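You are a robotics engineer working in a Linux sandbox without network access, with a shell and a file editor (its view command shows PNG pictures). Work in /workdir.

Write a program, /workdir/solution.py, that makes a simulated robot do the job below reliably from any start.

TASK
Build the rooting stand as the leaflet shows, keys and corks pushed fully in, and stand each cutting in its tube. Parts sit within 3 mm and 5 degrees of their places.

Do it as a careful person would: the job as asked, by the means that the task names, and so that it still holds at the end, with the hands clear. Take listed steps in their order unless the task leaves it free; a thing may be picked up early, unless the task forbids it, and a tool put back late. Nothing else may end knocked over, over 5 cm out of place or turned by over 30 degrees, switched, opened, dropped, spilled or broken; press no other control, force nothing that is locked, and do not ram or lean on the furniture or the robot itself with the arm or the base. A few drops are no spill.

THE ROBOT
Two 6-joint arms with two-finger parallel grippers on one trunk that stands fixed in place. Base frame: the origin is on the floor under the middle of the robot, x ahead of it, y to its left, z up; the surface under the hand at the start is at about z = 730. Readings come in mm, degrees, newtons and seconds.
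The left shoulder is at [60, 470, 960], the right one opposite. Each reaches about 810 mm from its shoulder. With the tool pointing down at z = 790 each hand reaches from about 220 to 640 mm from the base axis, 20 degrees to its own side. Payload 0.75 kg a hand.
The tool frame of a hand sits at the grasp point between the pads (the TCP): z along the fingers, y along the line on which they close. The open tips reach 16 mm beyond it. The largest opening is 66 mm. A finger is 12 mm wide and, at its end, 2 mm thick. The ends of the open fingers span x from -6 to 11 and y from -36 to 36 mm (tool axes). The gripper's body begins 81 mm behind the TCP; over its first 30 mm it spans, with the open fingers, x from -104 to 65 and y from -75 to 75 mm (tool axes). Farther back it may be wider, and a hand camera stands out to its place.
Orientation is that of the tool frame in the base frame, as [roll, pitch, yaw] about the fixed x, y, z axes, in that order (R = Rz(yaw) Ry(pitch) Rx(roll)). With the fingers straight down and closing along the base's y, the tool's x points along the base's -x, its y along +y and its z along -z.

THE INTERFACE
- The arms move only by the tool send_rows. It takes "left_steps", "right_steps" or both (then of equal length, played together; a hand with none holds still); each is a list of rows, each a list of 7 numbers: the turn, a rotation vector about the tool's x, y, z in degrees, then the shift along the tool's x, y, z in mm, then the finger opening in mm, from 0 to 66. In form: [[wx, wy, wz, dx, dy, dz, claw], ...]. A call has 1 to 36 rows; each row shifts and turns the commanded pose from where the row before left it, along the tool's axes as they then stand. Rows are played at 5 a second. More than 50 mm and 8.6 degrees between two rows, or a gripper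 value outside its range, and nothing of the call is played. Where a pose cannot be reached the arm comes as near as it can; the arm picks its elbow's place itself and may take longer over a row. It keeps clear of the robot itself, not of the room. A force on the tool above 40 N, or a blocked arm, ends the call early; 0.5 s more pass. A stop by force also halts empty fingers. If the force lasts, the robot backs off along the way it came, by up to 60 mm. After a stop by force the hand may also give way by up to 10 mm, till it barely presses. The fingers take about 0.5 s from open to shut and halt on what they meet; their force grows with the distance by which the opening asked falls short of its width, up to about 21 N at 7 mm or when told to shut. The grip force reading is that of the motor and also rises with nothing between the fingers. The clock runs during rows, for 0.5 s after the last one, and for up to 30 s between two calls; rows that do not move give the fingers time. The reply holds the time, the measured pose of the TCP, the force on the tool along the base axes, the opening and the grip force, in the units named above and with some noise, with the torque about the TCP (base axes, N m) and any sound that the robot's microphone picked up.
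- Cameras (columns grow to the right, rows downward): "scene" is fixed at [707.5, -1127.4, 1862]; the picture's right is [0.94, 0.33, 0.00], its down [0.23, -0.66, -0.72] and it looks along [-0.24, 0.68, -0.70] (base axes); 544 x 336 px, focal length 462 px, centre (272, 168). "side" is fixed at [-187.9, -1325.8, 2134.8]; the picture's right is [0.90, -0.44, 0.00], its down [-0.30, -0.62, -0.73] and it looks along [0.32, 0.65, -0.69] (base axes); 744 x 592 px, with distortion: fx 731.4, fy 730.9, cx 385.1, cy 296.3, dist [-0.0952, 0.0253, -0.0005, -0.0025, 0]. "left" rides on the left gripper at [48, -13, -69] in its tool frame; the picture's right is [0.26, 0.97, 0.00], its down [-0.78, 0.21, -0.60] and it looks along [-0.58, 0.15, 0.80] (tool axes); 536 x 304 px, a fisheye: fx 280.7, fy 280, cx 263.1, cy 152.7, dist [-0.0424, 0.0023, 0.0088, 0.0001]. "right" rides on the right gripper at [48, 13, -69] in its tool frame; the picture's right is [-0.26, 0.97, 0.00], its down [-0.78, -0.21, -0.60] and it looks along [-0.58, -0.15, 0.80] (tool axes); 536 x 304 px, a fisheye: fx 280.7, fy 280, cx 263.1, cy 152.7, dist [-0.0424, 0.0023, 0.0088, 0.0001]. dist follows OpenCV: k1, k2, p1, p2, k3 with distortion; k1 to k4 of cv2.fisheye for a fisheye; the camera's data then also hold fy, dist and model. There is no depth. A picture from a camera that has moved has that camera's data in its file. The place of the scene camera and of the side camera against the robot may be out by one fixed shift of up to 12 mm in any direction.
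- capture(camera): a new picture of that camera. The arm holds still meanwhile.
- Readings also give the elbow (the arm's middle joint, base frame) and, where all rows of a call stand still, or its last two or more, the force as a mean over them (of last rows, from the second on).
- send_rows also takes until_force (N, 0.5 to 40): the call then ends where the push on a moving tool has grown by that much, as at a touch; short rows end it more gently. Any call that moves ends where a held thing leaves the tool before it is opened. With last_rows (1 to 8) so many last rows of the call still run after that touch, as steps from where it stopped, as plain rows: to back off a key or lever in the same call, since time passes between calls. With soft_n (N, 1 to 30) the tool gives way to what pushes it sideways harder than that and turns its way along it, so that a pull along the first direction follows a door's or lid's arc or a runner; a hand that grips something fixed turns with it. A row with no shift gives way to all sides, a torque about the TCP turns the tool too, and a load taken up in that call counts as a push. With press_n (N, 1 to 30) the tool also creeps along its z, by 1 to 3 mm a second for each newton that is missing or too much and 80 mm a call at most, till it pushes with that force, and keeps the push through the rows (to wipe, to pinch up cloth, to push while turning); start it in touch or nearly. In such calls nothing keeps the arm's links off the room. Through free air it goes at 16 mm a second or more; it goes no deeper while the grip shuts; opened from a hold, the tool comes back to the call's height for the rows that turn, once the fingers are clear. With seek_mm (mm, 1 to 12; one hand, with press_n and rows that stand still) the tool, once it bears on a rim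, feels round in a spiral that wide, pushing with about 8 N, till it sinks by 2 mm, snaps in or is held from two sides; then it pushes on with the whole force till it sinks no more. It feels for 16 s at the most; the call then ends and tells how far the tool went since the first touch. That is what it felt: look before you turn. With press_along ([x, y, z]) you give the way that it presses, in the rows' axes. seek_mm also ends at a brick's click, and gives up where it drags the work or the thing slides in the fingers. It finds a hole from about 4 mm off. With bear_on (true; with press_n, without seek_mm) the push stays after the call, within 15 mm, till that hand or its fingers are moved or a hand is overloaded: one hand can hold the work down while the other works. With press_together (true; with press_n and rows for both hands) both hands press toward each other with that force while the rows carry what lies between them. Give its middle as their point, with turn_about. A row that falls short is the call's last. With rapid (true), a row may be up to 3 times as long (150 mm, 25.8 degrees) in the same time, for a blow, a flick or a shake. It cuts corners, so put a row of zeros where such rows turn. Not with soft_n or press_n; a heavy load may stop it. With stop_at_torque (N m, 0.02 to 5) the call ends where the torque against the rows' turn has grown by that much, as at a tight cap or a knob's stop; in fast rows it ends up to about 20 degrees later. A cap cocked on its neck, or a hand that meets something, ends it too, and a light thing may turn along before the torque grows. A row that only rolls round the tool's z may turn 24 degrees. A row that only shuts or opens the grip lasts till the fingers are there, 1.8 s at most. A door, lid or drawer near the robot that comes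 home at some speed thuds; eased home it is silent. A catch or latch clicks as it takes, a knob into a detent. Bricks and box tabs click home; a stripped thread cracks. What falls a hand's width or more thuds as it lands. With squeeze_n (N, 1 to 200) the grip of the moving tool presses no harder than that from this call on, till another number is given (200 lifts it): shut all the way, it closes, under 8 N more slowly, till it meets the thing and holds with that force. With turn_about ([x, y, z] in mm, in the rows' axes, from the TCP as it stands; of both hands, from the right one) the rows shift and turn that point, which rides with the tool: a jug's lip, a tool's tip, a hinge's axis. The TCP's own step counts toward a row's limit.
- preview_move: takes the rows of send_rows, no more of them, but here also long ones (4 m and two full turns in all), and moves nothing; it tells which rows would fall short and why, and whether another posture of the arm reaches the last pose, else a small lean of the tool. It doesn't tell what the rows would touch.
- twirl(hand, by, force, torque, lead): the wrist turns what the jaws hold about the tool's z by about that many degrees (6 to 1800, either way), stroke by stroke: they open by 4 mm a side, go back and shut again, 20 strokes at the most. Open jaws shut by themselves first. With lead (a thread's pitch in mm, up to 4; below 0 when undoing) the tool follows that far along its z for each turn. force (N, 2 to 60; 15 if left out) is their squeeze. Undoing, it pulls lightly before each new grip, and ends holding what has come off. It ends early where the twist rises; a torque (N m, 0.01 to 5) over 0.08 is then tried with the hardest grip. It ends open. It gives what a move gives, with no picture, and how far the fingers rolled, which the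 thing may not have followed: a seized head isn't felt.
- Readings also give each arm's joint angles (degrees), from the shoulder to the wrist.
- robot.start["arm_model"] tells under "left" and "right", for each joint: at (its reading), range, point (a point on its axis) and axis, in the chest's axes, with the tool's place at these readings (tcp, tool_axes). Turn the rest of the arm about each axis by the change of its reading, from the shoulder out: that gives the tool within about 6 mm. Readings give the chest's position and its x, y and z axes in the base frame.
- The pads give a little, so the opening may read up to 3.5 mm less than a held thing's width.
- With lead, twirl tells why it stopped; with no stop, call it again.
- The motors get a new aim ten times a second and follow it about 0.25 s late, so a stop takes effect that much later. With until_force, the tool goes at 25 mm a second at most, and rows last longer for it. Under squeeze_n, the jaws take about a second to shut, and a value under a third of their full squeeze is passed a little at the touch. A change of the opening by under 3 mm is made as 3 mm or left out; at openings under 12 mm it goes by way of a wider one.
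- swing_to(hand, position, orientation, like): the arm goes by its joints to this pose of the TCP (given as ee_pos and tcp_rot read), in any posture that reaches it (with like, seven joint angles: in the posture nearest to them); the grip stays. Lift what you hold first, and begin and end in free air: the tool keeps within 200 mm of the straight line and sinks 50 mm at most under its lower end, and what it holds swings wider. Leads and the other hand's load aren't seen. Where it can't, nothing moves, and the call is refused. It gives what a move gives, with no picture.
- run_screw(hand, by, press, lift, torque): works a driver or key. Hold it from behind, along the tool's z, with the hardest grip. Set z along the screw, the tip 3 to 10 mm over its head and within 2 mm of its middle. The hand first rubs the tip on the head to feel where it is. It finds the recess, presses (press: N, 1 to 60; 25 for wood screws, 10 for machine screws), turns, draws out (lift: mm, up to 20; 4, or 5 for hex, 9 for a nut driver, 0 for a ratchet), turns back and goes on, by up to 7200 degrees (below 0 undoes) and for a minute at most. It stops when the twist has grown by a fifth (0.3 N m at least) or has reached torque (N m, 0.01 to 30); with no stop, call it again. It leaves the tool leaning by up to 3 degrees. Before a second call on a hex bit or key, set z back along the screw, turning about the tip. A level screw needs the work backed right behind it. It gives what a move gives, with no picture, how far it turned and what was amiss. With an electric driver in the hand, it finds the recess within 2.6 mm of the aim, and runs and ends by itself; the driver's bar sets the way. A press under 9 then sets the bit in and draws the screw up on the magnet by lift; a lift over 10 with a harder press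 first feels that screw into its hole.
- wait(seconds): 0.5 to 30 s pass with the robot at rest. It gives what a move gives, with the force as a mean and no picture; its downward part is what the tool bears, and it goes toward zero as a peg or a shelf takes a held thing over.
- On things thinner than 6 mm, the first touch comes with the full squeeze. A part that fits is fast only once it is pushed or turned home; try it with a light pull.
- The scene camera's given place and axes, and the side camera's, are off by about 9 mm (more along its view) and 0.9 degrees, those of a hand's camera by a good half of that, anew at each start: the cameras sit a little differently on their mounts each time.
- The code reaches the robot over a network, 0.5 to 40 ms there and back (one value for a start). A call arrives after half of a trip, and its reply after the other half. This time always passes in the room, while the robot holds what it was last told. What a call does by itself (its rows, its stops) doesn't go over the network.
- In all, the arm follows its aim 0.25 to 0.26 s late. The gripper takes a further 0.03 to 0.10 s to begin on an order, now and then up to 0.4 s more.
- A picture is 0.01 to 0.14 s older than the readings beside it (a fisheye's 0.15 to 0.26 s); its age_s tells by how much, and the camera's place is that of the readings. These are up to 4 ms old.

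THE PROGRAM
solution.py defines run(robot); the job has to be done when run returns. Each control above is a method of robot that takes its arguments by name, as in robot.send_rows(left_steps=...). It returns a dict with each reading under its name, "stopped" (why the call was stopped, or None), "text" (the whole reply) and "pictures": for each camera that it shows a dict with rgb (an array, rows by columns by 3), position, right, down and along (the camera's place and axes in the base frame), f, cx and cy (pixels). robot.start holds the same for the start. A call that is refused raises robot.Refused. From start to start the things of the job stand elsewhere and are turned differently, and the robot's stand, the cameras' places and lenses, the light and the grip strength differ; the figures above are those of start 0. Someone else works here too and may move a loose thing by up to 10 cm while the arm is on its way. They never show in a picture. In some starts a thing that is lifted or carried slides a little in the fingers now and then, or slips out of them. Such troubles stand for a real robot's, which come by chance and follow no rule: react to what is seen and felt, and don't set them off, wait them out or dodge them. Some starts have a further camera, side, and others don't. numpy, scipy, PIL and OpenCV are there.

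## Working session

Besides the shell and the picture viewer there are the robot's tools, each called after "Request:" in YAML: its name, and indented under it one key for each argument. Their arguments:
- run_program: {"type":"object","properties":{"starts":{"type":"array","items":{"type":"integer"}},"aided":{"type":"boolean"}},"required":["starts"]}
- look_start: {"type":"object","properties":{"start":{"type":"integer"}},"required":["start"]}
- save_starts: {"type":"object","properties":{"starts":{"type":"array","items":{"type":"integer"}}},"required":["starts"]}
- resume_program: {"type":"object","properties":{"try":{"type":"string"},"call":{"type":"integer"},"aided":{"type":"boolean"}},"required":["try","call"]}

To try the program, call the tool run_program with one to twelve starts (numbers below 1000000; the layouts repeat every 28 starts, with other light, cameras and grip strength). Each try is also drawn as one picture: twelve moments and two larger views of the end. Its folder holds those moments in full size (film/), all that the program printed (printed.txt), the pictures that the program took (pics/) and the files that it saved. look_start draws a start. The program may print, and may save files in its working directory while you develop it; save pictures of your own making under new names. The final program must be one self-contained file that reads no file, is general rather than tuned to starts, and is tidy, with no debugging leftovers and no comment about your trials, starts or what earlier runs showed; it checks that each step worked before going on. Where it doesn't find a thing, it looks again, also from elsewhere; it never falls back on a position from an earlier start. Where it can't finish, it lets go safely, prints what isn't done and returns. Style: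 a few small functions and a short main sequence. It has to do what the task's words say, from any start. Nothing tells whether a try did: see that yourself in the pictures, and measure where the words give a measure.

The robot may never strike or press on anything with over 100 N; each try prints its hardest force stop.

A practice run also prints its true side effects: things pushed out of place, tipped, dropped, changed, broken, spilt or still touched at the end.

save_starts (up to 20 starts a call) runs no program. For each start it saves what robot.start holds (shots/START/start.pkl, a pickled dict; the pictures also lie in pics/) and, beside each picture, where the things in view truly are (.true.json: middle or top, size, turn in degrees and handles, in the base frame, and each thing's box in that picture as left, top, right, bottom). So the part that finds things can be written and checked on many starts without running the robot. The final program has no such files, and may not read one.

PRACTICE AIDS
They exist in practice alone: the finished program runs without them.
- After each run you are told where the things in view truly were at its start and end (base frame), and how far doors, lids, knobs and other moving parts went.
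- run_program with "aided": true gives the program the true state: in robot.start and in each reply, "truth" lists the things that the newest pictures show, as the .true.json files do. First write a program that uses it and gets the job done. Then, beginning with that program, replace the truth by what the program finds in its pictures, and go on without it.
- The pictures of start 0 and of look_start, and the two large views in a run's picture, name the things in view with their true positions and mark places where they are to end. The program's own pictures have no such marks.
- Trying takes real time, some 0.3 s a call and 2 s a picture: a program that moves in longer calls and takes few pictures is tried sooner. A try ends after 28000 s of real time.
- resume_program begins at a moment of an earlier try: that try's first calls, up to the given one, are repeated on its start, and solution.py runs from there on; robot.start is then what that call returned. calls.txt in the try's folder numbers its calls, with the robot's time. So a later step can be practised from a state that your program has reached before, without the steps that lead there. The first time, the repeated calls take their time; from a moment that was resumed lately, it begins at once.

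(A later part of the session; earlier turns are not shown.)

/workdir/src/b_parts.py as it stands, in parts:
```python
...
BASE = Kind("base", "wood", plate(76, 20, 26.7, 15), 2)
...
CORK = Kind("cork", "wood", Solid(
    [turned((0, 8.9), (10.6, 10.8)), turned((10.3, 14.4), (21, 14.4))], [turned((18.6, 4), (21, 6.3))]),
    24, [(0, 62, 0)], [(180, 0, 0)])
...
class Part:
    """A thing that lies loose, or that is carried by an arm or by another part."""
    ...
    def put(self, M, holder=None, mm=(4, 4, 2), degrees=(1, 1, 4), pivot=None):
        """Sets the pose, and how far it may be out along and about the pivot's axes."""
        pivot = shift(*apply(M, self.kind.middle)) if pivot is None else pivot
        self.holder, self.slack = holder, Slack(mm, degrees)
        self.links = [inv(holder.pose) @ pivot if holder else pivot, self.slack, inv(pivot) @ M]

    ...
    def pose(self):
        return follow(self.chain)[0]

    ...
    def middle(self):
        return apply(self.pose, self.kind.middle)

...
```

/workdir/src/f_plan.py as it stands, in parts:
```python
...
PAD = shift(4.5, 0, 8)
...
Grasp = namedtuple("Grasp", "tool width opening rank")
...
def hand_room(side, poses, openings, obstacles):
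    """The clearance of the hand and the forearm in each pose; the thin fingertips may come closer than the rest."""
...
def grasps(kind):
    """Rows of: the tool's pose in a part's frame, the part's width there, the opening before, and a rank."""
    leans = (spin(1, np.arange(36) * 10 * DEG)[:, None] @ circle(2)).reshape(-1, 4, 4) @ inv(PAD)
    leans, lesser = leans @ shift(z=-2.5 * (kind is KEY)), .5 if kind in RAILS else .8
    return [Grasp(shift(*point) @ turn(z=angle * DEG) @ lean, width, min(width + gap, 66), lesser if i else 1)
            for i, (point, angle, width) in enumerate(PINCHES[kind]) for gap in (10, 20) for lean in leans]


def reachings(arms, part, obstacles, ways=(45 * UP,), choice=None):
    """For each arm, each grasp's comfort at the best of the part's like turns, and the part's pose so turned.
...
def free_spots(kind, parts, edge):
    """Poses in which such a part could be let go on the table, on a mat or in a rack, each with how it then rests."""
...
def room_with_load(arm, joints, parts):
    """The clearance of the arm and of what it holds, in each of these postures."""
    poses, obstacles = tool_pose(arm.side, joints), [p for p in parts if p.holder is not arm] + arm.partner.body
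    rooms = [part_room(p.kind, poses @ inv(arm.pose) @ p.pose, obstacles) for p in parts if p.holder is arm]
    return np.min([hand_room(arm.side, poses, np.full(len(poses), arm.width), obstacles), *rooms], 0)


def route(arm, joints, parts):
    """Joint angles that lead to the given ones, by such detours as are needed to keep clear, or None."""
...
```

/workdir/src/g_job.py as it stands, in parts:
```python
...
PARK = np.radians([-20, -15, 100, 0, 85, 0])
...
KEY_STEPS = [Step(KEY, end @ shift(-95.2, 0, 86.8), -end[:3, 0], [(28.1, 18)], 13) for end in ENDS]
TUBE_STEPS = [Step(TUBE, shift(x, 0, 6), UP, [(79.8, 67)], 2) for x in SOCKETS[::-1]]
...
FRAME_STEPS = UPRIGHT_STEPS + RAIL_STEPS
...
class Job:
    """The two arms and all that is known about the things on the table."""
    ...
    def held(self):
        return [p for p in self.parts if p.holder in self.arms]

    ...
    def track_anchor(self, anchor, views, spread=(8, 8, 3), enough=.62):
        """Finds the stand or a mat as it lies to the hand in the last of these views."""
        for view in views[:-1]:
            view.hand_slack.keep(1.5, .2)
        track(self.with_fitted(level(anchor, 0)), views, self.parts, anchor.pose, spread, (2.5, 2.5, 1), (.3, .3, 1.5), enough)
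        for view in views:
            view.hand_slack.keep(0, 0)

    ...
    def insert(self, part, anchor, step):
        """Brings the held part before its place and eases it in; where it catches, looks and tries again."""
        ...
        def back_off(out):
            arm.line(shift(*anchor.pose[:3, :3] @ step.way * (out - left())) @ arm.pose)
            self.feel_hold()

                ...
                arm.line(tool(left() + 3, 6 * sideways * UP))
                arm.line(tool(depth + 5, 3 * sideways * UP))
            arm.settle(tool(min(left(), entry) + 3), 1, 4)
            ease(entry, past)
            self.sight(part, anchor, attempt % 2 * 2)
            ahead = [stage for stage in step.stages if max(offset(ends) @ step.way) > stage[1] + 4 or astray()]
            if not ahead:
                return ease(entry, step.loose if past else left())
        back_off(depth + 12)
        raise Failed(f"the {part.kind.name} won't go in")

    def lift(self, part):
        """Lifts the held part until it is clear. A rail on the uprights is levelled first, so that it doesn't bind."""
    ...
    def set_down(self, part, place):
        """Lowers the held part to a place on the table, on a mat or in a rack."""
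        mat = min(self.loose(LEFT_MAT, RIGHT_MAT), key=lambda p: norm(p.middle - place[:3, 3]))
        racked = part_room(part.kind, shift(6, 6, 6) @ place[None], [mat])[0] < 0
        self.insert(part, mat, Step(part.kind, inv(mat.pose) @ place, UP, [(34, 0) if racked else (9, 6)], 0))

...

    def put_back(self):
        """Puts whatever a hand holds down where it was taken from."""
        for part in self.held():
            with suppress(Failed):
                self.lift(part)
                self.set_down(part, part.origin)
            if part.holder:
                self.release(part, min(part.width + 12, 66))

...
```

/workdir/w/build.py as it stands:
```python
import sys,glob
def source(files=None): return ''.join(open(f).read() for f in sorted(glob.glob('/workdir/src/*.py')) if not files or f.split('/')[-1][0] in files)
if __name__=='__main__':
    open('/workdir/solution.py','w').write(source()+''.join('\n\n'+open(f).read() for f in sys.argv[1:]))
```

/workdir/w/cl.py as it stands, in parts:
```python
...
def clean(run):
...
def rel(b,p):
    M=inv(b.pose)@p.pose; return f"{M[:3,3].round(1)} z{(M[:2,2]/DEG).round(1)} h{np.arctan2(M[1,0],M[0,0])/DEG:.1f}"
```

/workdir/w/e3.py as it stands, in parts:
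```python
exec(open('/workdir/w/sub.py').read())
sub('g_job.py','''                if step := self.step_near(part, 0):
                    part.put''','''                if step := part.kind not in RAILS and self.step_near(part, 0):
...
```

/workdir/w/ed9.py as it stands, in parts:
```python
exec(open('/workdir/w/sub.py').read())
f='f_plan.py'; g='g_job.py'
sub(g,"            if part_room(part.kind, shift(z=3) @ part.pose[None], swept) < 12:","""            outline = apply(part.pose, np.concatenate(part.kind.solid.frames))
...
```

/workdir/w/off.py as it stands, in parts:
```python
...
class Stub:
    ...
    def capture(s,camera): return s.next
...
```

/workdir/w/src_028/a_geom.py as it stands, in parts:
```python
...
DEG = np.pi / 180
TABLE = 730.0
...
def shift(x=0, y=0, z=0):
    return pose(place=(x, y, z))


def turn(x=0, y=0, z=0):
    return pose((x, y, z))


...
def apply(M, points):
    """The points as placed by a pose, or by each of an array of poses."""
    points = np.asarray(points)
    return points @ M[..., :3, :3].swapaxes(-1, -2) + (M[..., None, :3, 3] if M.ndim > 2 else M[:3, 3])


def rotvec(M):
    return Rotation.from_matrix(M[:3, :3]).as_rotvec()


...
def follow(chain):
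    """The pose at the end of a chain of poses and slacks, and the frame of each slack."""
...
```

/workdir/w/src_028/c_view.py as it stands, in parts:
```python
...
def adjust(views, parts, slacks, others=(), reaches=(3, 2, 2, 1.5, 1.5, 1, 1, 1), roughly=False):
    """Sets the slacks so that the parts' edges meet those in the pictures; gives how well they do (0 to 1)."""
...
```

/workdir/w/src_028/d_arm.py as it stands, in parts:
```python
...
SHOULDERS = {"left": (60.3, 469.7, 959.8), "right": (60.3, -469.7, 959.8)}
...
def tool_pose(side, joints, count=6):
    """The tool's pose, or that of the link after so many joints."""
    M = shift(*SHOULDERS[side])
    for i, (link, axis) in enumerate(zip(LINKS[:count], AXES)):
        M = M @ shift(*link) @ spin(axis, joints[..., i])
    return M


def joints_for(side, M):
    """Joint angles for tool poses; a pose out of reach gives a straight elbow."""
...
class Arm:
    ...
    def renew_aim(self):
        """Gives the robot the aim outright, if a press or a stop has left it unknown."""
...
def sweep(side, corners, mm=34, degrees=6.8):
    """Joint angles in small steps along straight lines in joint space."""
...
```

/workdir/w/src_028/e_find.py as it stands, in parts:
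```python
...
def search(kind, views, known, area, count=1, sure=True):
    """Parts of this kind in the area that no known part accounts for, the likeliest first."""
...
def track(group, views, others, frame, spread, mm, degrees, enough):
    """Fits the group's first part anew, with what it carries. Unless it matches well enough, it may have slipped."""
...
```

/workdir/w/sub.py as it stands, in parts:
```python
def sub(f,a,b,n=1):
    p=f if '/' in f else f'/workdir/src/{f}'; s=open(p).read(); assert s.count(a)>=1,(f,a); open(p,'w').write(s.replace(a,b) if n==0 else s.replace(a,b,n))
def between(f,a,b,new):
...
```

```bash
cd /workdir; cat /tmp/c221.log; cat > w/x_probe.py <<'E'


def run(robot):
    robot.start["pictures"] = {s: robot.capture(camera=s)["pictures"][s] for s in SHOULDERS}
    job = Job(robot)
    arm = job.arms[1]
    print("joints by pose", (arm.reading / DEG).round(1), "posture", arm.posture)
    send, swing = robot.send_rows, robot.swing_to
    short = lambda t: [l for l in t.splitlines() if not l.startswith(("left", "chest", "right_")) or "joint angles" in l and l[0] == "r"]

    class Spy:
        Refused = robot.Refused
        def send_rows(self, **k):
            r = send(**k); print("ROWS", len(k["right_steps"]), r["stopped"], short(r["text"])); return r
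        def swing_to(self, **k):
            try:
                r = swing(**k)
            except robot.Refused as e:
                print("REFUSED", e); raise
            print("SWING", short(r["text"])); return r
    arm.robot = Spy()
    arm.opening = 0
    arm.aim_known = False
    print(robot.start["arm_model"]["right"] if "arm_model" in robot.start else "")
    for i in range(2):
        arm.renew_aim()
        arm.follow(sweep("right", [arm.joints, PARK]))
        print("by pose", (arm.reading / DEG).round(1), "posture", arm.posture)
    for i in range(2):
        arm.posture = np.insert(arm.reading / DEG, 2, 0).tolist()
        arm.aim_known = False
        arm.renew_aim()
        arm.follow(sweep("right", [arm.joints, PARK]))
        print("by pose", (arm.reading / DEG).round(1), "posture", arm.posture)
E
python3 w/build.py w/x_probe.py; cat > w/c13.py <<'E'
exec(open('/workdir/w/cl.py').read())
job,view,parts=clean('031_start221')
mat=parts[4]; print('mat',mat.pose[:3,3],np.arctan2(mat.pose[1,0],mat.pose[0,0])/DEG); job.parts+=parts[3:]
for ns in ((668,670,672),(1041,1043,1045),(1063,1065,1067),(1148,1150,1152)):
    vs=[view(n) for n in ns]
    m=Part(mat.kind,mat.pose); job.parts[-1]=m; job.track_anchor(m,vs); print('mat',m.pose[:3,3].round(1),round(np.arctan2(m.pose[1,0],m.pose[0,0])/DEG,1),round(m.match,2)); job.parts[-1]=mat
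    for p in search(CORK,vs,job.parts,(278,348,-150,-80)): print(ns,p.middle.round(1),p.pose[:3,2].round(2),f'{p.score:.2f} {p.match:.2f}', 'in mat',apply(inv(mat.pose),p.middle).round(1))
E
python3 w/c13.py
```

```text
mat [ 445.98 -188.55  730.19] 0.6061151659353959
mat [ 447.1 -187.4  730.1] 0.6 0.79
(668, 670, 672) [ 307.6 -132.3  748. ] [-0. -0.  1.] 1.45 0.66 in mat [-137.7   57.7   17.9]
mat [ 446.9 -185.6  728.6] 0.1 0.76
(1041, 1043, 1045) [ 311.5 -130.4  749.3] [ 0.1  -0.86  0.49] 1.25 0.67 in mat [-133.9   59.6   19.1]
mat [ 446.6 -185.7  730. ] -0.2 0.79
(1063, 1065, 1067) [ 311.3 -130.1  750.3] [ 0.08 -0.86  0.5 ] 1.30 0.64 in mat [-134.1   59.9   20.1]
mat [ 450.3 -177.   729.7] -2.5 0.74
(1148, 1150, 1152) [ 316.2 -115.8  750.6] [ 0.02 -0.87  0.49] 1.31 0.68 in mat [-128.9   74.1   20.5]
```

Request:
resume_program:
  try: "031_start222"
  call: 705
  aided: true

```text
start 222: the program ran to its end; ended at 1276 s after 10 calls; force stops 0; side effects: rooting cork1 is still touched; picture: runs/034_start222/film.png
truly, at the start (base frame, mm): stand base middle [475.0, 77.0, 740.0], turned -6.0 degrees; stand upright middle [468.0, 202.0, 794.0], turned -90.0 degrees; tenon key middle [378.0, 177.0, 749.0], turned -160.0 degrees; stand upright middle [556.0, 202.0, 794.0], turned -90.0 degrees; tenon key middle [274.0, 205.0, 749.0], turned 163.0 degrees; wide rail middle [470.0, 354.0, 743.0], turned 0.0 degrees; narrow rail middle [470.0, 274.0, 743.0], turned 0.0 degrees; rooting tube middle [339.0, -83.0, 780.0], turned 60.0 degrees; green cutting middle [437.0, -269.0, 830.0], turned -30.0 degrees; rooting tube middle [258.0, -217.0, 780.0], turned -118.0 degrees; purple cutting middle [538.0, -265.0, 832.0], turned -30.0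 degrees; rooting tube middle [421.0, -194.0, 788.0], turned 11.0 degrees; red cutting middle [337.0, -267.0, 829.0], turned -30.0 degrees; cork collar middle [552.0, -163.0, 748.0], turned -129.0 degrees; cork collar middle [263.0, -266.0, 740.0], turned 3.0 degrees; cork collar middle [369.0, -194.0, 748.0], turned 4.0 degrees
truly, at the end (base frame, mm): stand base middle [348.0, 18.0, 740.0], turned 30.0 degrees; stand upright middle [430.0, 66.0, 787.0], turned 30.0 degrees; tenon key middle [264.0, -28.0, 827.0], turned 30.0 degrees; stand upright middle [265.0, -28.0, 787.0], turned -150.0 degrees; tenon key middle [431.0, 67.0, 827.0], turned -150.0 degrees; wide rail middle [348.0, 19.0, 777.0], turned 30.0 degrees; narrow rail middle [348.0, 19.0, 811.0], turned 30.0 degrees; rooting tube middle [348.0, 18.0, 786.0], turned 136.0 degrees; green cutting middle [437.0, -269.0, 830.0], turned -30.0 degrees; rooting tube middle [303.0, -7.0, 786.0], turned 153.0 degrees; purple cutting middle [538.0, -265.0, 832.0], turned -30.0 degrees; rooting tube middle [393.0, 44.0, 786.0], turned -115.0 degrees; red cutting middle [340.0, -269.0, 829.0], turned -30.0 degrees; cork collar middle [393.0, 44.0, 837.0], turned -31.0 degrees; cork collar middle [25.0, -706.0, 1230.0], turned -16.0 degrees; cork collar middle [347.0, 18.0, 838.0], turned 102.0 degrees
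: [[60.0, -470.0, -48.1], [60.0, -470.0, 0.0], [60.0, -470.0, 0.0], [152.0, -351.4, 266.5], [273.0, -195.4, 234.8], [333.5, -117.4, 219.0], [332.2, -118.7, 114.2]], 'axis': [[0.0, 0.0, 1.0], [-0.7902, 0.6129, 0.0], [0.0, 0.0, 0.0], [-0.7902, 0.6129, 0.0], [0.6051, 0.7802, -0.1585], [-0.79, 0.6131, 0.0021], [-0.0123, -0.0124, -0.9998]], 'slides': [False, False, False, False, False, False, False], 'tcp': [331.1, -119.8, 19.3], 'tool_axes': [[-0.9999, -0.0043, 0.0115], [-0.0045, 0.9999, -0.0124], [-0.0115, -0.0124, -0.9999]]}
SWING ['time_s: 1268.4', 'right_joint angles: [56.7, -43.2, 0.0, 74.4, 19.7, 95.2, -137.1]']
ROWS 33 None ['time_s: 1272.8', 'right_joint angles: [117.6, -75.4, 0.0, 90.0, 69.2, 125.8, -133.0]', 'right hand out of reach, approached as far as the arm can: row 19 (row 19: joint 5 at its end (1 is at the shoulder); short by 9.0 mm and 2.0 degrees)', "right joints allow a turn about the tool's z of: [300.0, -40.0]"]
by pose [-62.6 -24.9  89.9 -55.3 112.6 -39.4] posture [117.6, -75.4, 0.0, 90.0, 69.2, 125.8, -133.0]
SWING ['time_s: 1273.5', 'right_joint angles: [117.6, -75.4, 0.0, 90.1, 69.2, 125.8, -133.0]']
ROWS 15 None ['time_s: 1274.3', 'right_joint angles: [119.7, -76.4, 0.0, 91.0, 68.8, 125.8, -132.8]', 'right hand out of reach, approached as far as the arm can: row 1 (row 1: joint 5 at its end (1 is at the shoulder); short by 25.0 mm and 4.0 degrees)', "right joints allow a turn about the tool's z of: [300.0, -40.0]"]
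by pose [-60.4 -24.8  90.9 -54.9 112.5 -38. ] posture [119.7, -76.4, 0.0, 91.0, 68.8, 125.8, -132.8]
REFUSED it found no way there; nothing moved
ROWS 14 None ['time_s: 1275.0', 'right_joint angles: [121.4, -77.5, 0.0, 91.7, 68.5, 125.8, -132.5]', 'right hand out of reach, approached as far as the arm can: row 1 (row 1: joint 5 at its end (1 is at the shoulder); short by 30.0 mm and 5.0 degrees)', "right joints allow a turn about the tool's z of: [300.0, -40.0]"]
by pose [-58.7 -24.5  91.7 -54.7 112.3 -36.8] posture [121.4, -77.5, 0.0, 91.7, 68.5, 125.8, -132.5]
REFUSED it found no way there; nothing moved
ROWS 14 None ['time_s: 1275.8', 'right_joint angles: [123.4, -78.9, 0.0, 92.8, 68.1, 125.8, -131.7]', 'right hand out of reach, approached as far as the arm can: row 1 (row 1: joint 5 at its end (1 is at the shoulder); short by 26.0 mm and 4.0 degrees)', "right joints allow a turn about the tool's z of: [300.0, -40.0]"]
by pose [-56.7 -24.2  92.7 -54.2 111.9 -34.9] posture [123.4, -78.9, 0.0, 92.8, 68.1, 125.8, -131.7]
```

```bash
cd /workdir; python3 w/build.py; grep -n "def adjust" -A62 src/c_view.py; grep -n "class Slack" -A28 src/*.py | cut -d- -f3-; cat > w/c14.py <<'E'
exec(open('/workdir/w/cl.py').read())
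job,view,parts=clean('031_start221')
job.parts+=parts[3:]; R=job.arms[1]
job.base=base=Part(BASE,shift(338,18,TABLE)@turn(z=30*DEG)); job.parts.append(base)
for s in FRAME_STEPS+KEY_STEPS+TUBE_STEPS: job.parts.append(Part(s.kind,base.pose@s.place,base))
vs=[view(n) for n in (668,670,672)]
c=search(CORK,vs,job.parts,(278,348,-150,-80))[0]
for n in (675,677):
    vs.append(view(n,48.6)); adjust(vs,[c],[c.slack,*(v.hand_slack for v in vs[:-1])],job.parts)
print('cork in tool before',(inv(R.pose)@c.pose).round(2))
G=min(( (g.tool, S) for g in grasps(CORK) for S in CORK.symmetries),key=lambda gs:norm(rotvec(inv(R.pose)@c.pose@gs[1]@gs[0])))[0]
job.parts.append(c); ims=[]
for deg in ((1.5,1.5,4),(5,5,5),(12,12,12)):
  c.put(R.pose@inv(G),R)
  for ns in ((683,685,686),(698,699),(710,712,713),(733,735,736)):
    view(ns[-1],27.6)
    vs=[view(n,27.6 if n==ns[-1] else 65.9) for n in ns]; job.track_anchor(base,vs)
    track([c],vs,job.parts,R.pose@PAD@turn(x=np.pi/2),(7,7,10),(2,2,1),deg,.7)
    print(deg,ns,round(base.match,2),round(c.match,2),'in tool',(inv(R.pose)@c.pose)[:3,3].round(1),(inv(R.pose)@c.pose)[:3,2].round(2),'nominal',inv(G)[:3,3].round(1),inv(G)[:3,2].round(2),'|',rel(base,c))
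E
python3 w/c14.py
```

```text
143:def adjust(views, parts, slacks, others=(), reaches=(3, 2, 2, 1.5, 1.5, 1, 1, 1), roughly=False):
144-    """Sets the slacks so that the parts' edges meet those in the pictures; gives how well they do (0 to 1)."""
145-    columns = {s: slice(6 * i, 6 * i + 6) for i, s in enumerate(slacks)}
146-    spread = np.concatenate([s.spread for s in slacks]) + 1e-6
147-    for step, reach in enumerate(reaches):
148-        if step % 3 == 0:
149-            edges = {(v, p): seen_edges(v, p, {*parts, *others}, roughly) for v in views for p in parts}
150-        H, g = np.diag(spread ** -2), np.concatenate([s.expected - s.x for s in slacks]) / spread ** 2
151-        found = [np.zeros(3)]
152-        for (view, part), (P, D) in edges.items():
153-            if len(P) < 6:
154-                continue
155-            M, part_frames = follow(part.chain_in(view))
156-            P = apply(M, P)
157-            pixels, across = view.normals(P, D @ M[:3, :3].T)
158-            offset, weight = view.edge_offsets(pixels, across, reach, roughly and part.kind.colour, part.kind.glass)
159-            found.append(weight * np.exp(-.5 * offset ** 2))
160-            pull = np.stack([((view.project(P + e) - pixels) * across).sum(1) for e in np.eye(3) * .01], 1) / .01
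161-            A = np.zeros((6, len(g)))
162-            for sign, frames in ((1, part_frames), (-1, follow(view.chain)[1])):
163-                for slack in frames.keys() & columns.keys():
164-                    A[:, columns[slack]] += sign * adjoint(frames[slack])
165-            J = np.c_[pull, np.cross(P, pull)]
166-            weighted = J.T * weight / (1 + reach) ** 2
167-            H += A.T @ (weighted @ J) @ A
168-            g += A.T @ (weighted @ offset)
169-        change = np.linalg.solve(H * spread * spread[:, None], g * spread) * spread
170-        for slack in slacks:
171-            slack.x = slack.x + change[columns[slack]]
172-        for view in views:
173-            view.update()
174-    return np.concatenate(found).mean()
src/a_geom.py:83:class Slack:
    """An uncertain small shift and turn in a chain of poses, with its spread in mm and degrees."""

    def __init__(self, mm=0, degrees=0):
        self.x = np.zeros(6)
        self.keep(mm, degrees)

    def keep(self, mm, degrees):
        """Takes the present value as the expected one, with a new spread."""
        self.expected = self.x
        self.spread = np.r_[np.ones(3) * mm, np.ones(3) * degrees * DEG]

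    @property
    def pose(self):
        return pose(self.x[3:], self.x[:3])


def follow(chain):
    """The pose at the end of a chain of poses and slacks, and the frame of each slack."""
    M, frames = np.eye(4), {}
    for link in chain:
        if isinstance(link, Slack):
            M = frames[link] = M @ link.pose
        else:
            M = M @ link
    return M, frames


# ---------------------------------------------------------------- shapes
cork in tool before [[ 0.91 -0.21  0.35 -0.98]
 [-0.23 -0.97 -0.   -1.2 ]
 [ 0.34 -0.08 -0.94 39.74]
 [ 0.    0.    0.    1.  ]]
(1.5, 1.5, 4) (683, 685, 686) 0.71 0.52 in tool [ 3.6  0.  11.2] [ 0.28 -0.04 -0.96] nominal [-1.1  0.  23.5] [ 0.34  0.   -0.94] | [ 52.5  -0.4 127.3] z[-4.8 -1.3] h-134.9
(1.5, 1.5, 4) (698, 699) 0.74 0.55 in tool [ 4.2  0.4 11.3] [ 0.25 -0.07 -0.97] nominal [-1.1  0.  23.5] [ 0.34  0.   -0.94] | [ 52.3   1.3 104. ] z[-3.3 -0.5] h-135.1
(1.5, 1.5, 4) (710, 712, 713) 0.74 0.56 in tool [ 3.1  1.1 10.8] [ 0.31 -0.1  -0.95] nominal [-1.1  0.  23.5] [ 0.34  0.   -0.94] | [ 52.3  -0.5 111.7] z[-0.4  3.6] h-135.3
(1.5, 1.5, 4) (733, 735, 736) 0.74 0.6 in tool [ 3.   2.  10.3] [ 0.32 -0.14 -0.94] nominal [-1.1  0.  23.5] [ 0.34  0.   -0.94] | [ 53.7  -0.8 112.6] z[-0.2  2.9] h-135.4
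(5, 5, 5) (683, 685, 686) 0.73 0.63 in tool [3.2 3.9 9.7] [ 0.32 -0.22 -0.92] nominal [-1.1  0.  23.5] [ 0.34  0.   -0.94] | [ 54.5  -3.6 128.4] z[-10.    8.1] h-135.2
(5, 5, 5) (698, 699) 0.75 0.69 in tool [3.  4.  9.8] [ 0.33 -0.23 -0.92] nominal [-1.1  0.  23.5] [ 0.34  0.   -0.94] | [ 53.7  -2.4 104.9] z[-6.6  9.6] h-135.8
(5, 5, 5) (710, 712, 713) 0.74 0.67 in tool [3.  4.3 9.5] [ 0.33 -0.25 -0.91] nominal [-1.1  0.  23.5] [ 0.34  0.   -0.94] | [ 54.6  -3.1 112.8] z[-5.2 10.8] h-135.9
(5, 5, 5) (733, 735, 736) 0.74 0.68 in tool [2.9 4.4 9.6] [ 0.33 -0.25 -0.91] nominal [-1.1  0.  23.5] [ 0.34  0.   -0.94] | [ 55.3  -2.7 113. ] z[-4.1  8.4] h-136.0
(12, 12, 12) (683, 685, 686) 0.73 0.64 in tool [3.2 4.3 9.6] [ 0.32 -0.24 -0.92] nominal [-1.1  0.  23.5] [ 0.34  0.   -0.94] | [ 54.8  -4.  128.6] z[-10.6   9.1] h-135.9
(12, 12, 12) (698, 699) 0.75 0.69 in tool [3.  4.1 9.8] [ 0.33 -0.24 -0.91] nominal [-1.1  0.  23.5] [ 0.34  0.   -0.94] | [ 53.8  -2.5 105. ] z[-6.7  9.9] h-137.2
(12, 12, 12) (710, 712, 713) 0.75 0.66 in tool [3.  4.4 9.5] [ 0.33 -0.25 -0.91] nominal [-1.1  0.  23.5] [ 0.34  0.   -0.94] | [ 54.6  -3.1 112.8] z[-5.3 10.9] h-137.3
(12, 12, 12) (733, 735, 736) 0.74 0.67 in tool [2.9 4.5 9.6] [ 0.33 -0.26 -0.91] nominal [-1.1  0.  23.5] [ 0.34  0.   -0.94] | [ 55.4  -2.8 113. ] z[-4.1  8.5] h-136.4
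```

```bash
cd /workdir; cat w/sub.py; python3 - <<'E'
exec(open('/workdir/w/sub.py').read())
def rep(f,a,b):
    s=open('/workdir/src/'+f).read(); assert s.count(a)==1,(f,a); open('/workdir/src/'+f,'w').write(s.replace(a,b))
rep('f_plan.py','''    """The clearance of the arm and of what it holds, in each of these postures."""
''','''    """The clearance of the arm and of what it holds in each posture. The wrist keeps off the waist's axis, or the arm turns over."""
''')
rep('f_plan.py','''    return np.min([hand_room(arm.side, poses, np.full(len(poses), arm.width), obstacles), *rooms], 0)
''','''    wrist_room = tool_pose(arm.side, joints * [0, 1, 1, 1, 1, 1], 4)[:, 0, 3] - SHOULDERS[arm.side][0] - 50
    return np.min([hand_room(arm.side, poses, np.full(len(poses), arm.width), obstacles), wrist_room, *rooms], 0)
''')
rep('g_job.py','''        back_off(depth + 12)
        raise Failed''','''        if anchor is self.base:
            back_off(depth + 12)
        raise Failed''')
rep('g_job.py','''    def put_back(self):
        """Puts whatever a hand holds down where it was taken from."""
        for part in self.held():
            with suppress(Failed):
                self.lift(part)
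                self.set_down(part, part.origin)
            if part.holder:
''','''    def havens(self, part):
        """The places where a held part is most easily put down as it lay before; the one that it came from counts double."""
        arm, others, rated = part.holder, self.others(part), []
        hold = [Grasp(inv(part.pose) @ arm.pose, part.width, min(part.width + 12, 66), 1)]
        spots = [M for M, _ in free_spots(part.kind, others, self.edge) if abs(M - part.origin)[2, 2] < .1]
        for i, M in enumerate([part.origin, *spots]):
            (ease,), (best_turn,) = reachings([arm], Part(part.kind, shift(z=6) @ M), others, choice=hold)[arm]
            if ease:
                rated.append((ease * (1 if i else 2), shift(z=-6) @ best_turn))
        return [M for _, M in sorted(rated, key=lambda r: -r[0])[:2]] + [part.origin]

    def put_back(self):
        """Puts down whatever a hand holds; if it can't be brought to one place, at another."""
        for part in self.held():
            for place in self.havens(part):
                with suppress(Failed):
                    self.lift(part)
                    self.set_down(part, place)
                if not part.holder or norm((part.pose - place)[:3, 3]) < 20:
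                    break
            if part.holder:
''')
E
python3 w/build.py; cat > w/c15.py <<'E'
src=open('/workdir/w/c14.py').read(); exec(src[:src.index('for deg in')])
print((tool_pose('right',np.radians([[0,-43.1,74.4,17,94,-135],[0,-15,100,0,85,0]]),4)[:,0,3]-60.3))
job.edge=245; c.origin=c.pose; c.width=27.6
c.put(R.pose@inv(G),R)
for slid in (0,1):
    view(686,27.6)
    if slid:
        vs=[view(n,27.6 if n==686 else 65.9) for n in (683,685,686)]; job.track_anchor(base,vs)
        track([c],vs,job.parts,R.pose@PAD@turn(x=np.pi/2),(7,7,10),(2,2,1),(1.5,1.5,4),.7)
    t=time.process_time(); H=job.havens(c); print('t',time.process_time()-t)
    for M in H:
        T=shift(z=21)@M@inv(c.pose)@R.pose; p=route(R,joints_for('right',T),job.parts)
        print(M[:3,3].round(),M[:3,2].round(2),(joints_for('right',T)/DEG).round(),None if p is None else len(p))
E
python3 w/c15.py; cat w/dry.py
```

```text
def sub(f,a,b,n=1):
    p=f if '/' in f else f'/workdir/src/{f}'; s=open(p).read(); assert s.count(a)>=1,(f,a); open(p,'w').write(s.replace(a,b) if n==0 else s.replace(a,b,n))
def between(f,a,b,new):
    p=f if '/' in f else f'/workdir/src/{f}'; s=open(p).read(); i=s.index(a); j=s.index(b,i) if b else len(s); open(p,'w').write(s[:i]+new+s[j:])
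cork in tool before [[ 0.91 -0.21  0.35 -0.98]
 [-0.23 -0.97 -0.   -1.2 ]
 [ 0.34 -0.08 -0.94 39.74]
 [ 0.    0.    0.    1.  ]]
[ -5.84 278.39]
t 0.7761335160000007
[ 308. -133.  738.] [-0. -0.  1.] [47. 40. 88. 14. 68. 33.] 23
[440. -30. 730.] [0. 0. 1.] [ 46.  47.  75.  14.  41. 142.] 8
[ 308. -133.  738.] [-0. -0.  1.] [  57.   23.  122.  -22.   18. -141.] None
t 0.7982247220000005
[ 308. -133.  738.] [-0. -0.  1.] [51. 41. 88.  6. 67. 25.] 24
[ 350. -195.  738.] [0. 0. 1.] [ 47.  38.  94.  -8.  63. -13.] 31
[ 308. -133.  738.] [-0. -0.  1.] [  55.   26.  119.   -8.   19. -155.] 53
# dry run of the real Job on surveyed scenes (no vision, no sim)
exec(open('/workdir/w/off.py').read())
import resource
K={k.name:k for k in(*KN.values(),LEFT_MAT,RIGHT_MAT,LEAFLET,TRAY,GAP,CLUTTER)}
OUT=[]; VERB=os.environ.get('V')
def brief(M): return f"({M[0,3]:.0f},{M[1,3]:.0f},{M[2,3]-TABLE:.0f})t{np.arccos(np.clip(M[2,2],-1,1))/DEG:.0f}"
def say(s): OUT.append(s)
def _follow(a,path,touching=False,**k):
    path=np.array(path); bad=np.minimum(path-JOINT_LOW,JOINT_HIGH-path).min()/DEG
    if bad<-1.5: say(f'<lim{bad:.0f}j{np.minimum(path-JOINT_LOW,JOINT_HIGH-path).min(0).argmin()}>')
    step=abs(np.diff(np.r_[[a.joints],path],axis=0)).max()/DEG
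    if step>25: say(f'<jump{step:.0f}>')
    a.reading=path[-1].copy(); return True
Arm.renew_aim=lambda a: None; shows=lambda *a: True; Arm.follow=_follow; Arm.send=lambda a,*x,**k: True
def _grip(a,o,*k): a.opening=o; a.width=o if o else getattr(a,'want',28)-1
Arm.grip=_grip
class V:
    def __init__(s): s.hand_slack=Slack()
Arm.look=lambda a: V()
adjust=lambda *a,**k: .8
def track(g,*a,**k): g[0].match=.8
def _loc(j,p):
    v=j.look_at(p.middle,130+p.kind.size/2)
    if len(v)<3: say(f'<views{len(v)}>')
    return v
Job.locate=_loc
_take=Job.take
def take(j,p,m,v):
    if not m.comfort: return _take(j,p,m,v)
    m.arm.want=m.width; cf=lambda M:comfort(m.arm.side,(M@m.grasp)[None],np.array([m.opening]),[45*UP],j.others(p),[Part(p.kind,M)])[0]*100
    say(f"{m.arm.side[0]}{m.comfort*100:.0f}"+(f'({cf(m.start):.0f},{cf(m.end):.0f})' if m.comfort<.1 and p.kind is not BASE else '')+(brief(p.pose)+f'lean{np.arccos(-m.arm.pose[2,2])/DEG:.0f}' if VERB else '')); _take(j,p,m,v)
Job.take=take
def flat(p):
    z=p.pose[:3,2]; M=turn(z=np.arctan2(z[1],z[0]))@turn(y=np.pi/2); M[:3,3]=p.pose[:3,3]; M[2,3]=apply(p.pose,p.kind.solid.corners)[:,2].min()+12.8; p.put(M)
_aside=Job.set_aside
def aside(j,p,*a): say('A['); _aside(j,p,*a); p.kind is KEY and p.pose[2,2]>.5 and p.put(p.pose@turn(x=-np.arcsin(p.pose[2,1]))); p.kind is TUBE and .1<p.pose[2,2]<.9 and (say('drop'),p.put(p.pose@shift(0,0,0)),flat(p)); say(']'+(brief(p.pose) if VERB else ''))
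Job.set_aside=aside
_tr=Job.travel
def travel(j,a,q):
    r=_tr(j,a,q)
    if not r:
        say('~'); poses=tool_pose(a.side,q[None]); F=apply(tool_pose(a.side,q[None],3),np.outer(np.arange(60,300,40),UP))
        say(f'goal{room_with_load(a,q[None],j.parts)[0]:.1f} fore{clearance(F,36,j.parts).min():.0f} start{room_with_load(a,a.joints[None],j.parts)[0]:.0f}')
    return r
Job.travel=travel
_wa=Job.work_at
def work_at(j,poses,o,*x):
    a,t=_wa(j,poses,o,*x); say(f'w{a.side[0]}{comfort(a.side,t[None],np.array([o]),[],j.parts)[0]*100:.0f}'); return a,t
Job.work_at=work_at
_pc=Job.press_cork; Job.press_cork=lambda j,*a: (_pc(j,*a),j.sounds.append('snap'))[0]
_f=Failed.__init__; Failed.__init__=lambda s,m: (_f(s,m),say(f'!{m}!'))[0]
_fm=Job.feel_mouth; BLOCK=[]
def fm(j,t,s):
    if BLOCK and s is TUBE_STEPS[BLOCK[0]%3]: BLOCK.clear(); t.put(t.pose@END_FOR_END,j.base); t.right_way=.2; say('BLOCKED')
    _fm(j,t,s)
Job.feel_mouth=fm
def make(s):
    c=pickle.load(open(f'/workdir/w/cal_{s}.pkl','rb')); job=Job(Stub(pickle.load(open(f'/workdir/shots/{s}/start.pkl','rb'))))
    job.parts+=[Part(K[n],M) for n,M in c['parts']+c['small']]; g=lambda k:[p for p in job.parts if p.kind is k][0]
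    job.base=g(BASE); job.edge=g(GAP).pose[0,3]; job.lane=(g(LEFT_MAT).middle[1]+g(RIGHT_MAT).middle[1])/2
    job.lane_width=g(LEFT_MAT).middle[1]-g(RIGHT_MAT).middle[1]-220
    job.base.match=.8
    for p in job.loose(*CUTTINGS): p.give=10
    for a in job.arms: a.reading=SURVEY[-1]*MIRROR[a.side] if a.side=='right' else PARK*MIRROR[a.side]
    return job
if __name__=='__main__':
  import builtins; _p=print; print=lambda *a: None
  for s in map(int,sys.argv[1:]):
    OUT.clear(); job=make(s); t=time.process_time()
    try:
        job.attempt(job.move_base)
        BLOCK[:]=[s]
        for steps in(FRAME_STEPS+KEY_STEPS,TUBE_STEPS+CORK_STEPS,CUTTING_STEPS):
            say('|')
            for step in steps: job.attempt(job.fit,step)
            for step in KEY_STEPS: job.squeeze_key(step,3)
            job.go_over_keys()
        for a in job.arms: job.park(a)
    except Failed: say('GAVE UP')
    _p(s,' '.join(OUT),f'{time.process_time()-t:.0f}s',resource.getrusage(0).ru_maxrss//1024,flush=True)
```

```bash
cd /workdir; sed -n 620,632p runs/031_start221/calls.txt; ls w/cal_*.pkl | wc -l; (timeout 200 python3 w/dry.py 25 > /tmp/d25.log 2>&1 &); timeout 200 python3 w/dry.py 26; sleep 5; cat /tmp/d25.log
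```

```text
620 1155.5 s send_rows
621 1158.7 s send_rows
622 1158.7 s capture
623 1160.0 s send_rows
624 1160.0 s capture
625 1161.3 s send_rows
626 1162.9 s send_rows
627 1164.6 s send_rows
628 1169.8 s send_rows
629 1173.8 s send_rows
630 1173.9 s capture
631 1180.7 s send_rows
632 1180.7 s capture
28
26 l37 | l98 l94 l68 l65 l97 wr89 l84 wl81 wr80 wl73 | r80 wl54 r96 wl54 r100 BLOCKED A[ r1(30,62) ] !the tube was the wrong way up! A[ l18 ] r100 wl54 r86 wl63 r97 wl64 r20 wl64 wr70 wl65 | r6(19,52) r42 r41 wl75 wl65 81s 138
25 l33 | l98 l96 l65 l60 l97 wr89 l47 wl81 wr80 wl73 | r80 wl54 r60 BLOCKED A[ l3(40,48) ] !the tube was the wrong way up! l23 wl54 A[ r3(69,23) ] r10 wl54 r88 wl63 r80 wl64 r72 wl64 wr70 wl65 | r10 r41 r41 wl75 wl65 66s 137
```

```bash
cd /workdir; python3 w/build.py; cp solution.py w/solution_035.py; diff w/solution_031.py solution.py; python3 -m py_compile solution.py && echo ok
```

```text
1141c1141
<     """The clearance of the arm and of what it holds, in each of these postures."""
---
>     """The clearance of the arm and of what it holds in each posture. The wrist keeps off the waist's axis, or the arm turns over."""
1144c1144,1145
<     return np.min([hand_room(arm.side, poses, np.full(len(poses), arm.width), obstacles), *rooms], 0)
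---
>     wrist_room = tool_pose(arm.side, joints * [0, 1, 1, 1, 1, 1], 4)[:, 0, 3] - SHOULDERS[arm.side][0] - 50
>     return np.min([hand_room(arm.side, poses, np.full(len(poses), arm.width), obstacles), wrist_room, *rooms], 0)
1510c1511,1512
<         back_off(depth + 12)
---
>         if anchor is self.base:
>             back_off(depth + 12)
1745a1748,1758
>     def havens(self, part):
>         """The places where a held part is most easily put down as it lay before; the one that it came from counts double."""
>         arm, others, rated = part.holder, self.others(part), []
>         hold = [Grasp(inv(part.pose) @ arm.pose, part.width, min(part.width + 12, 66), 1)]
>         spots = [M for M, _ in free_spots(part.kind, others, self.edge) if abs(M - part.origin)[2, 2] < .1]
>         for i, M in enumerate([part.origin, *spots]):
>             (ease,), (best_turn,) = reachings([arm], Part(part.kind, shift(z=6) @ M), others, choice=hold)[arm]
>             if ease:
>                 rated.append((ease * (1 if i else 2), shift(z=-6) @ best_turn))
>         return [M for _, M in sorted(rated, key=lambda r: -r[0])[:2]] + [part.origin]
> 
1747c1760
<         """Puts whatever a hand holds down where it was taken from."""
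---
>         """Puts down whatever a hand holds; if it can't be brought to one place, at another."""
1749,1751c1762,1767
<             with suppress(Failed):
<                 self.lift(part)
<                 self.set_down(part, part.origin)
---
>             for place in self.havens(part):
>                 with suppress(Failed):
>                     self.lift(part)
>                     self.set_down(part, place)
>                 if not part.holder or norm((part.pose - place)[:3, 3]) < 20:
>                     break
ok
```

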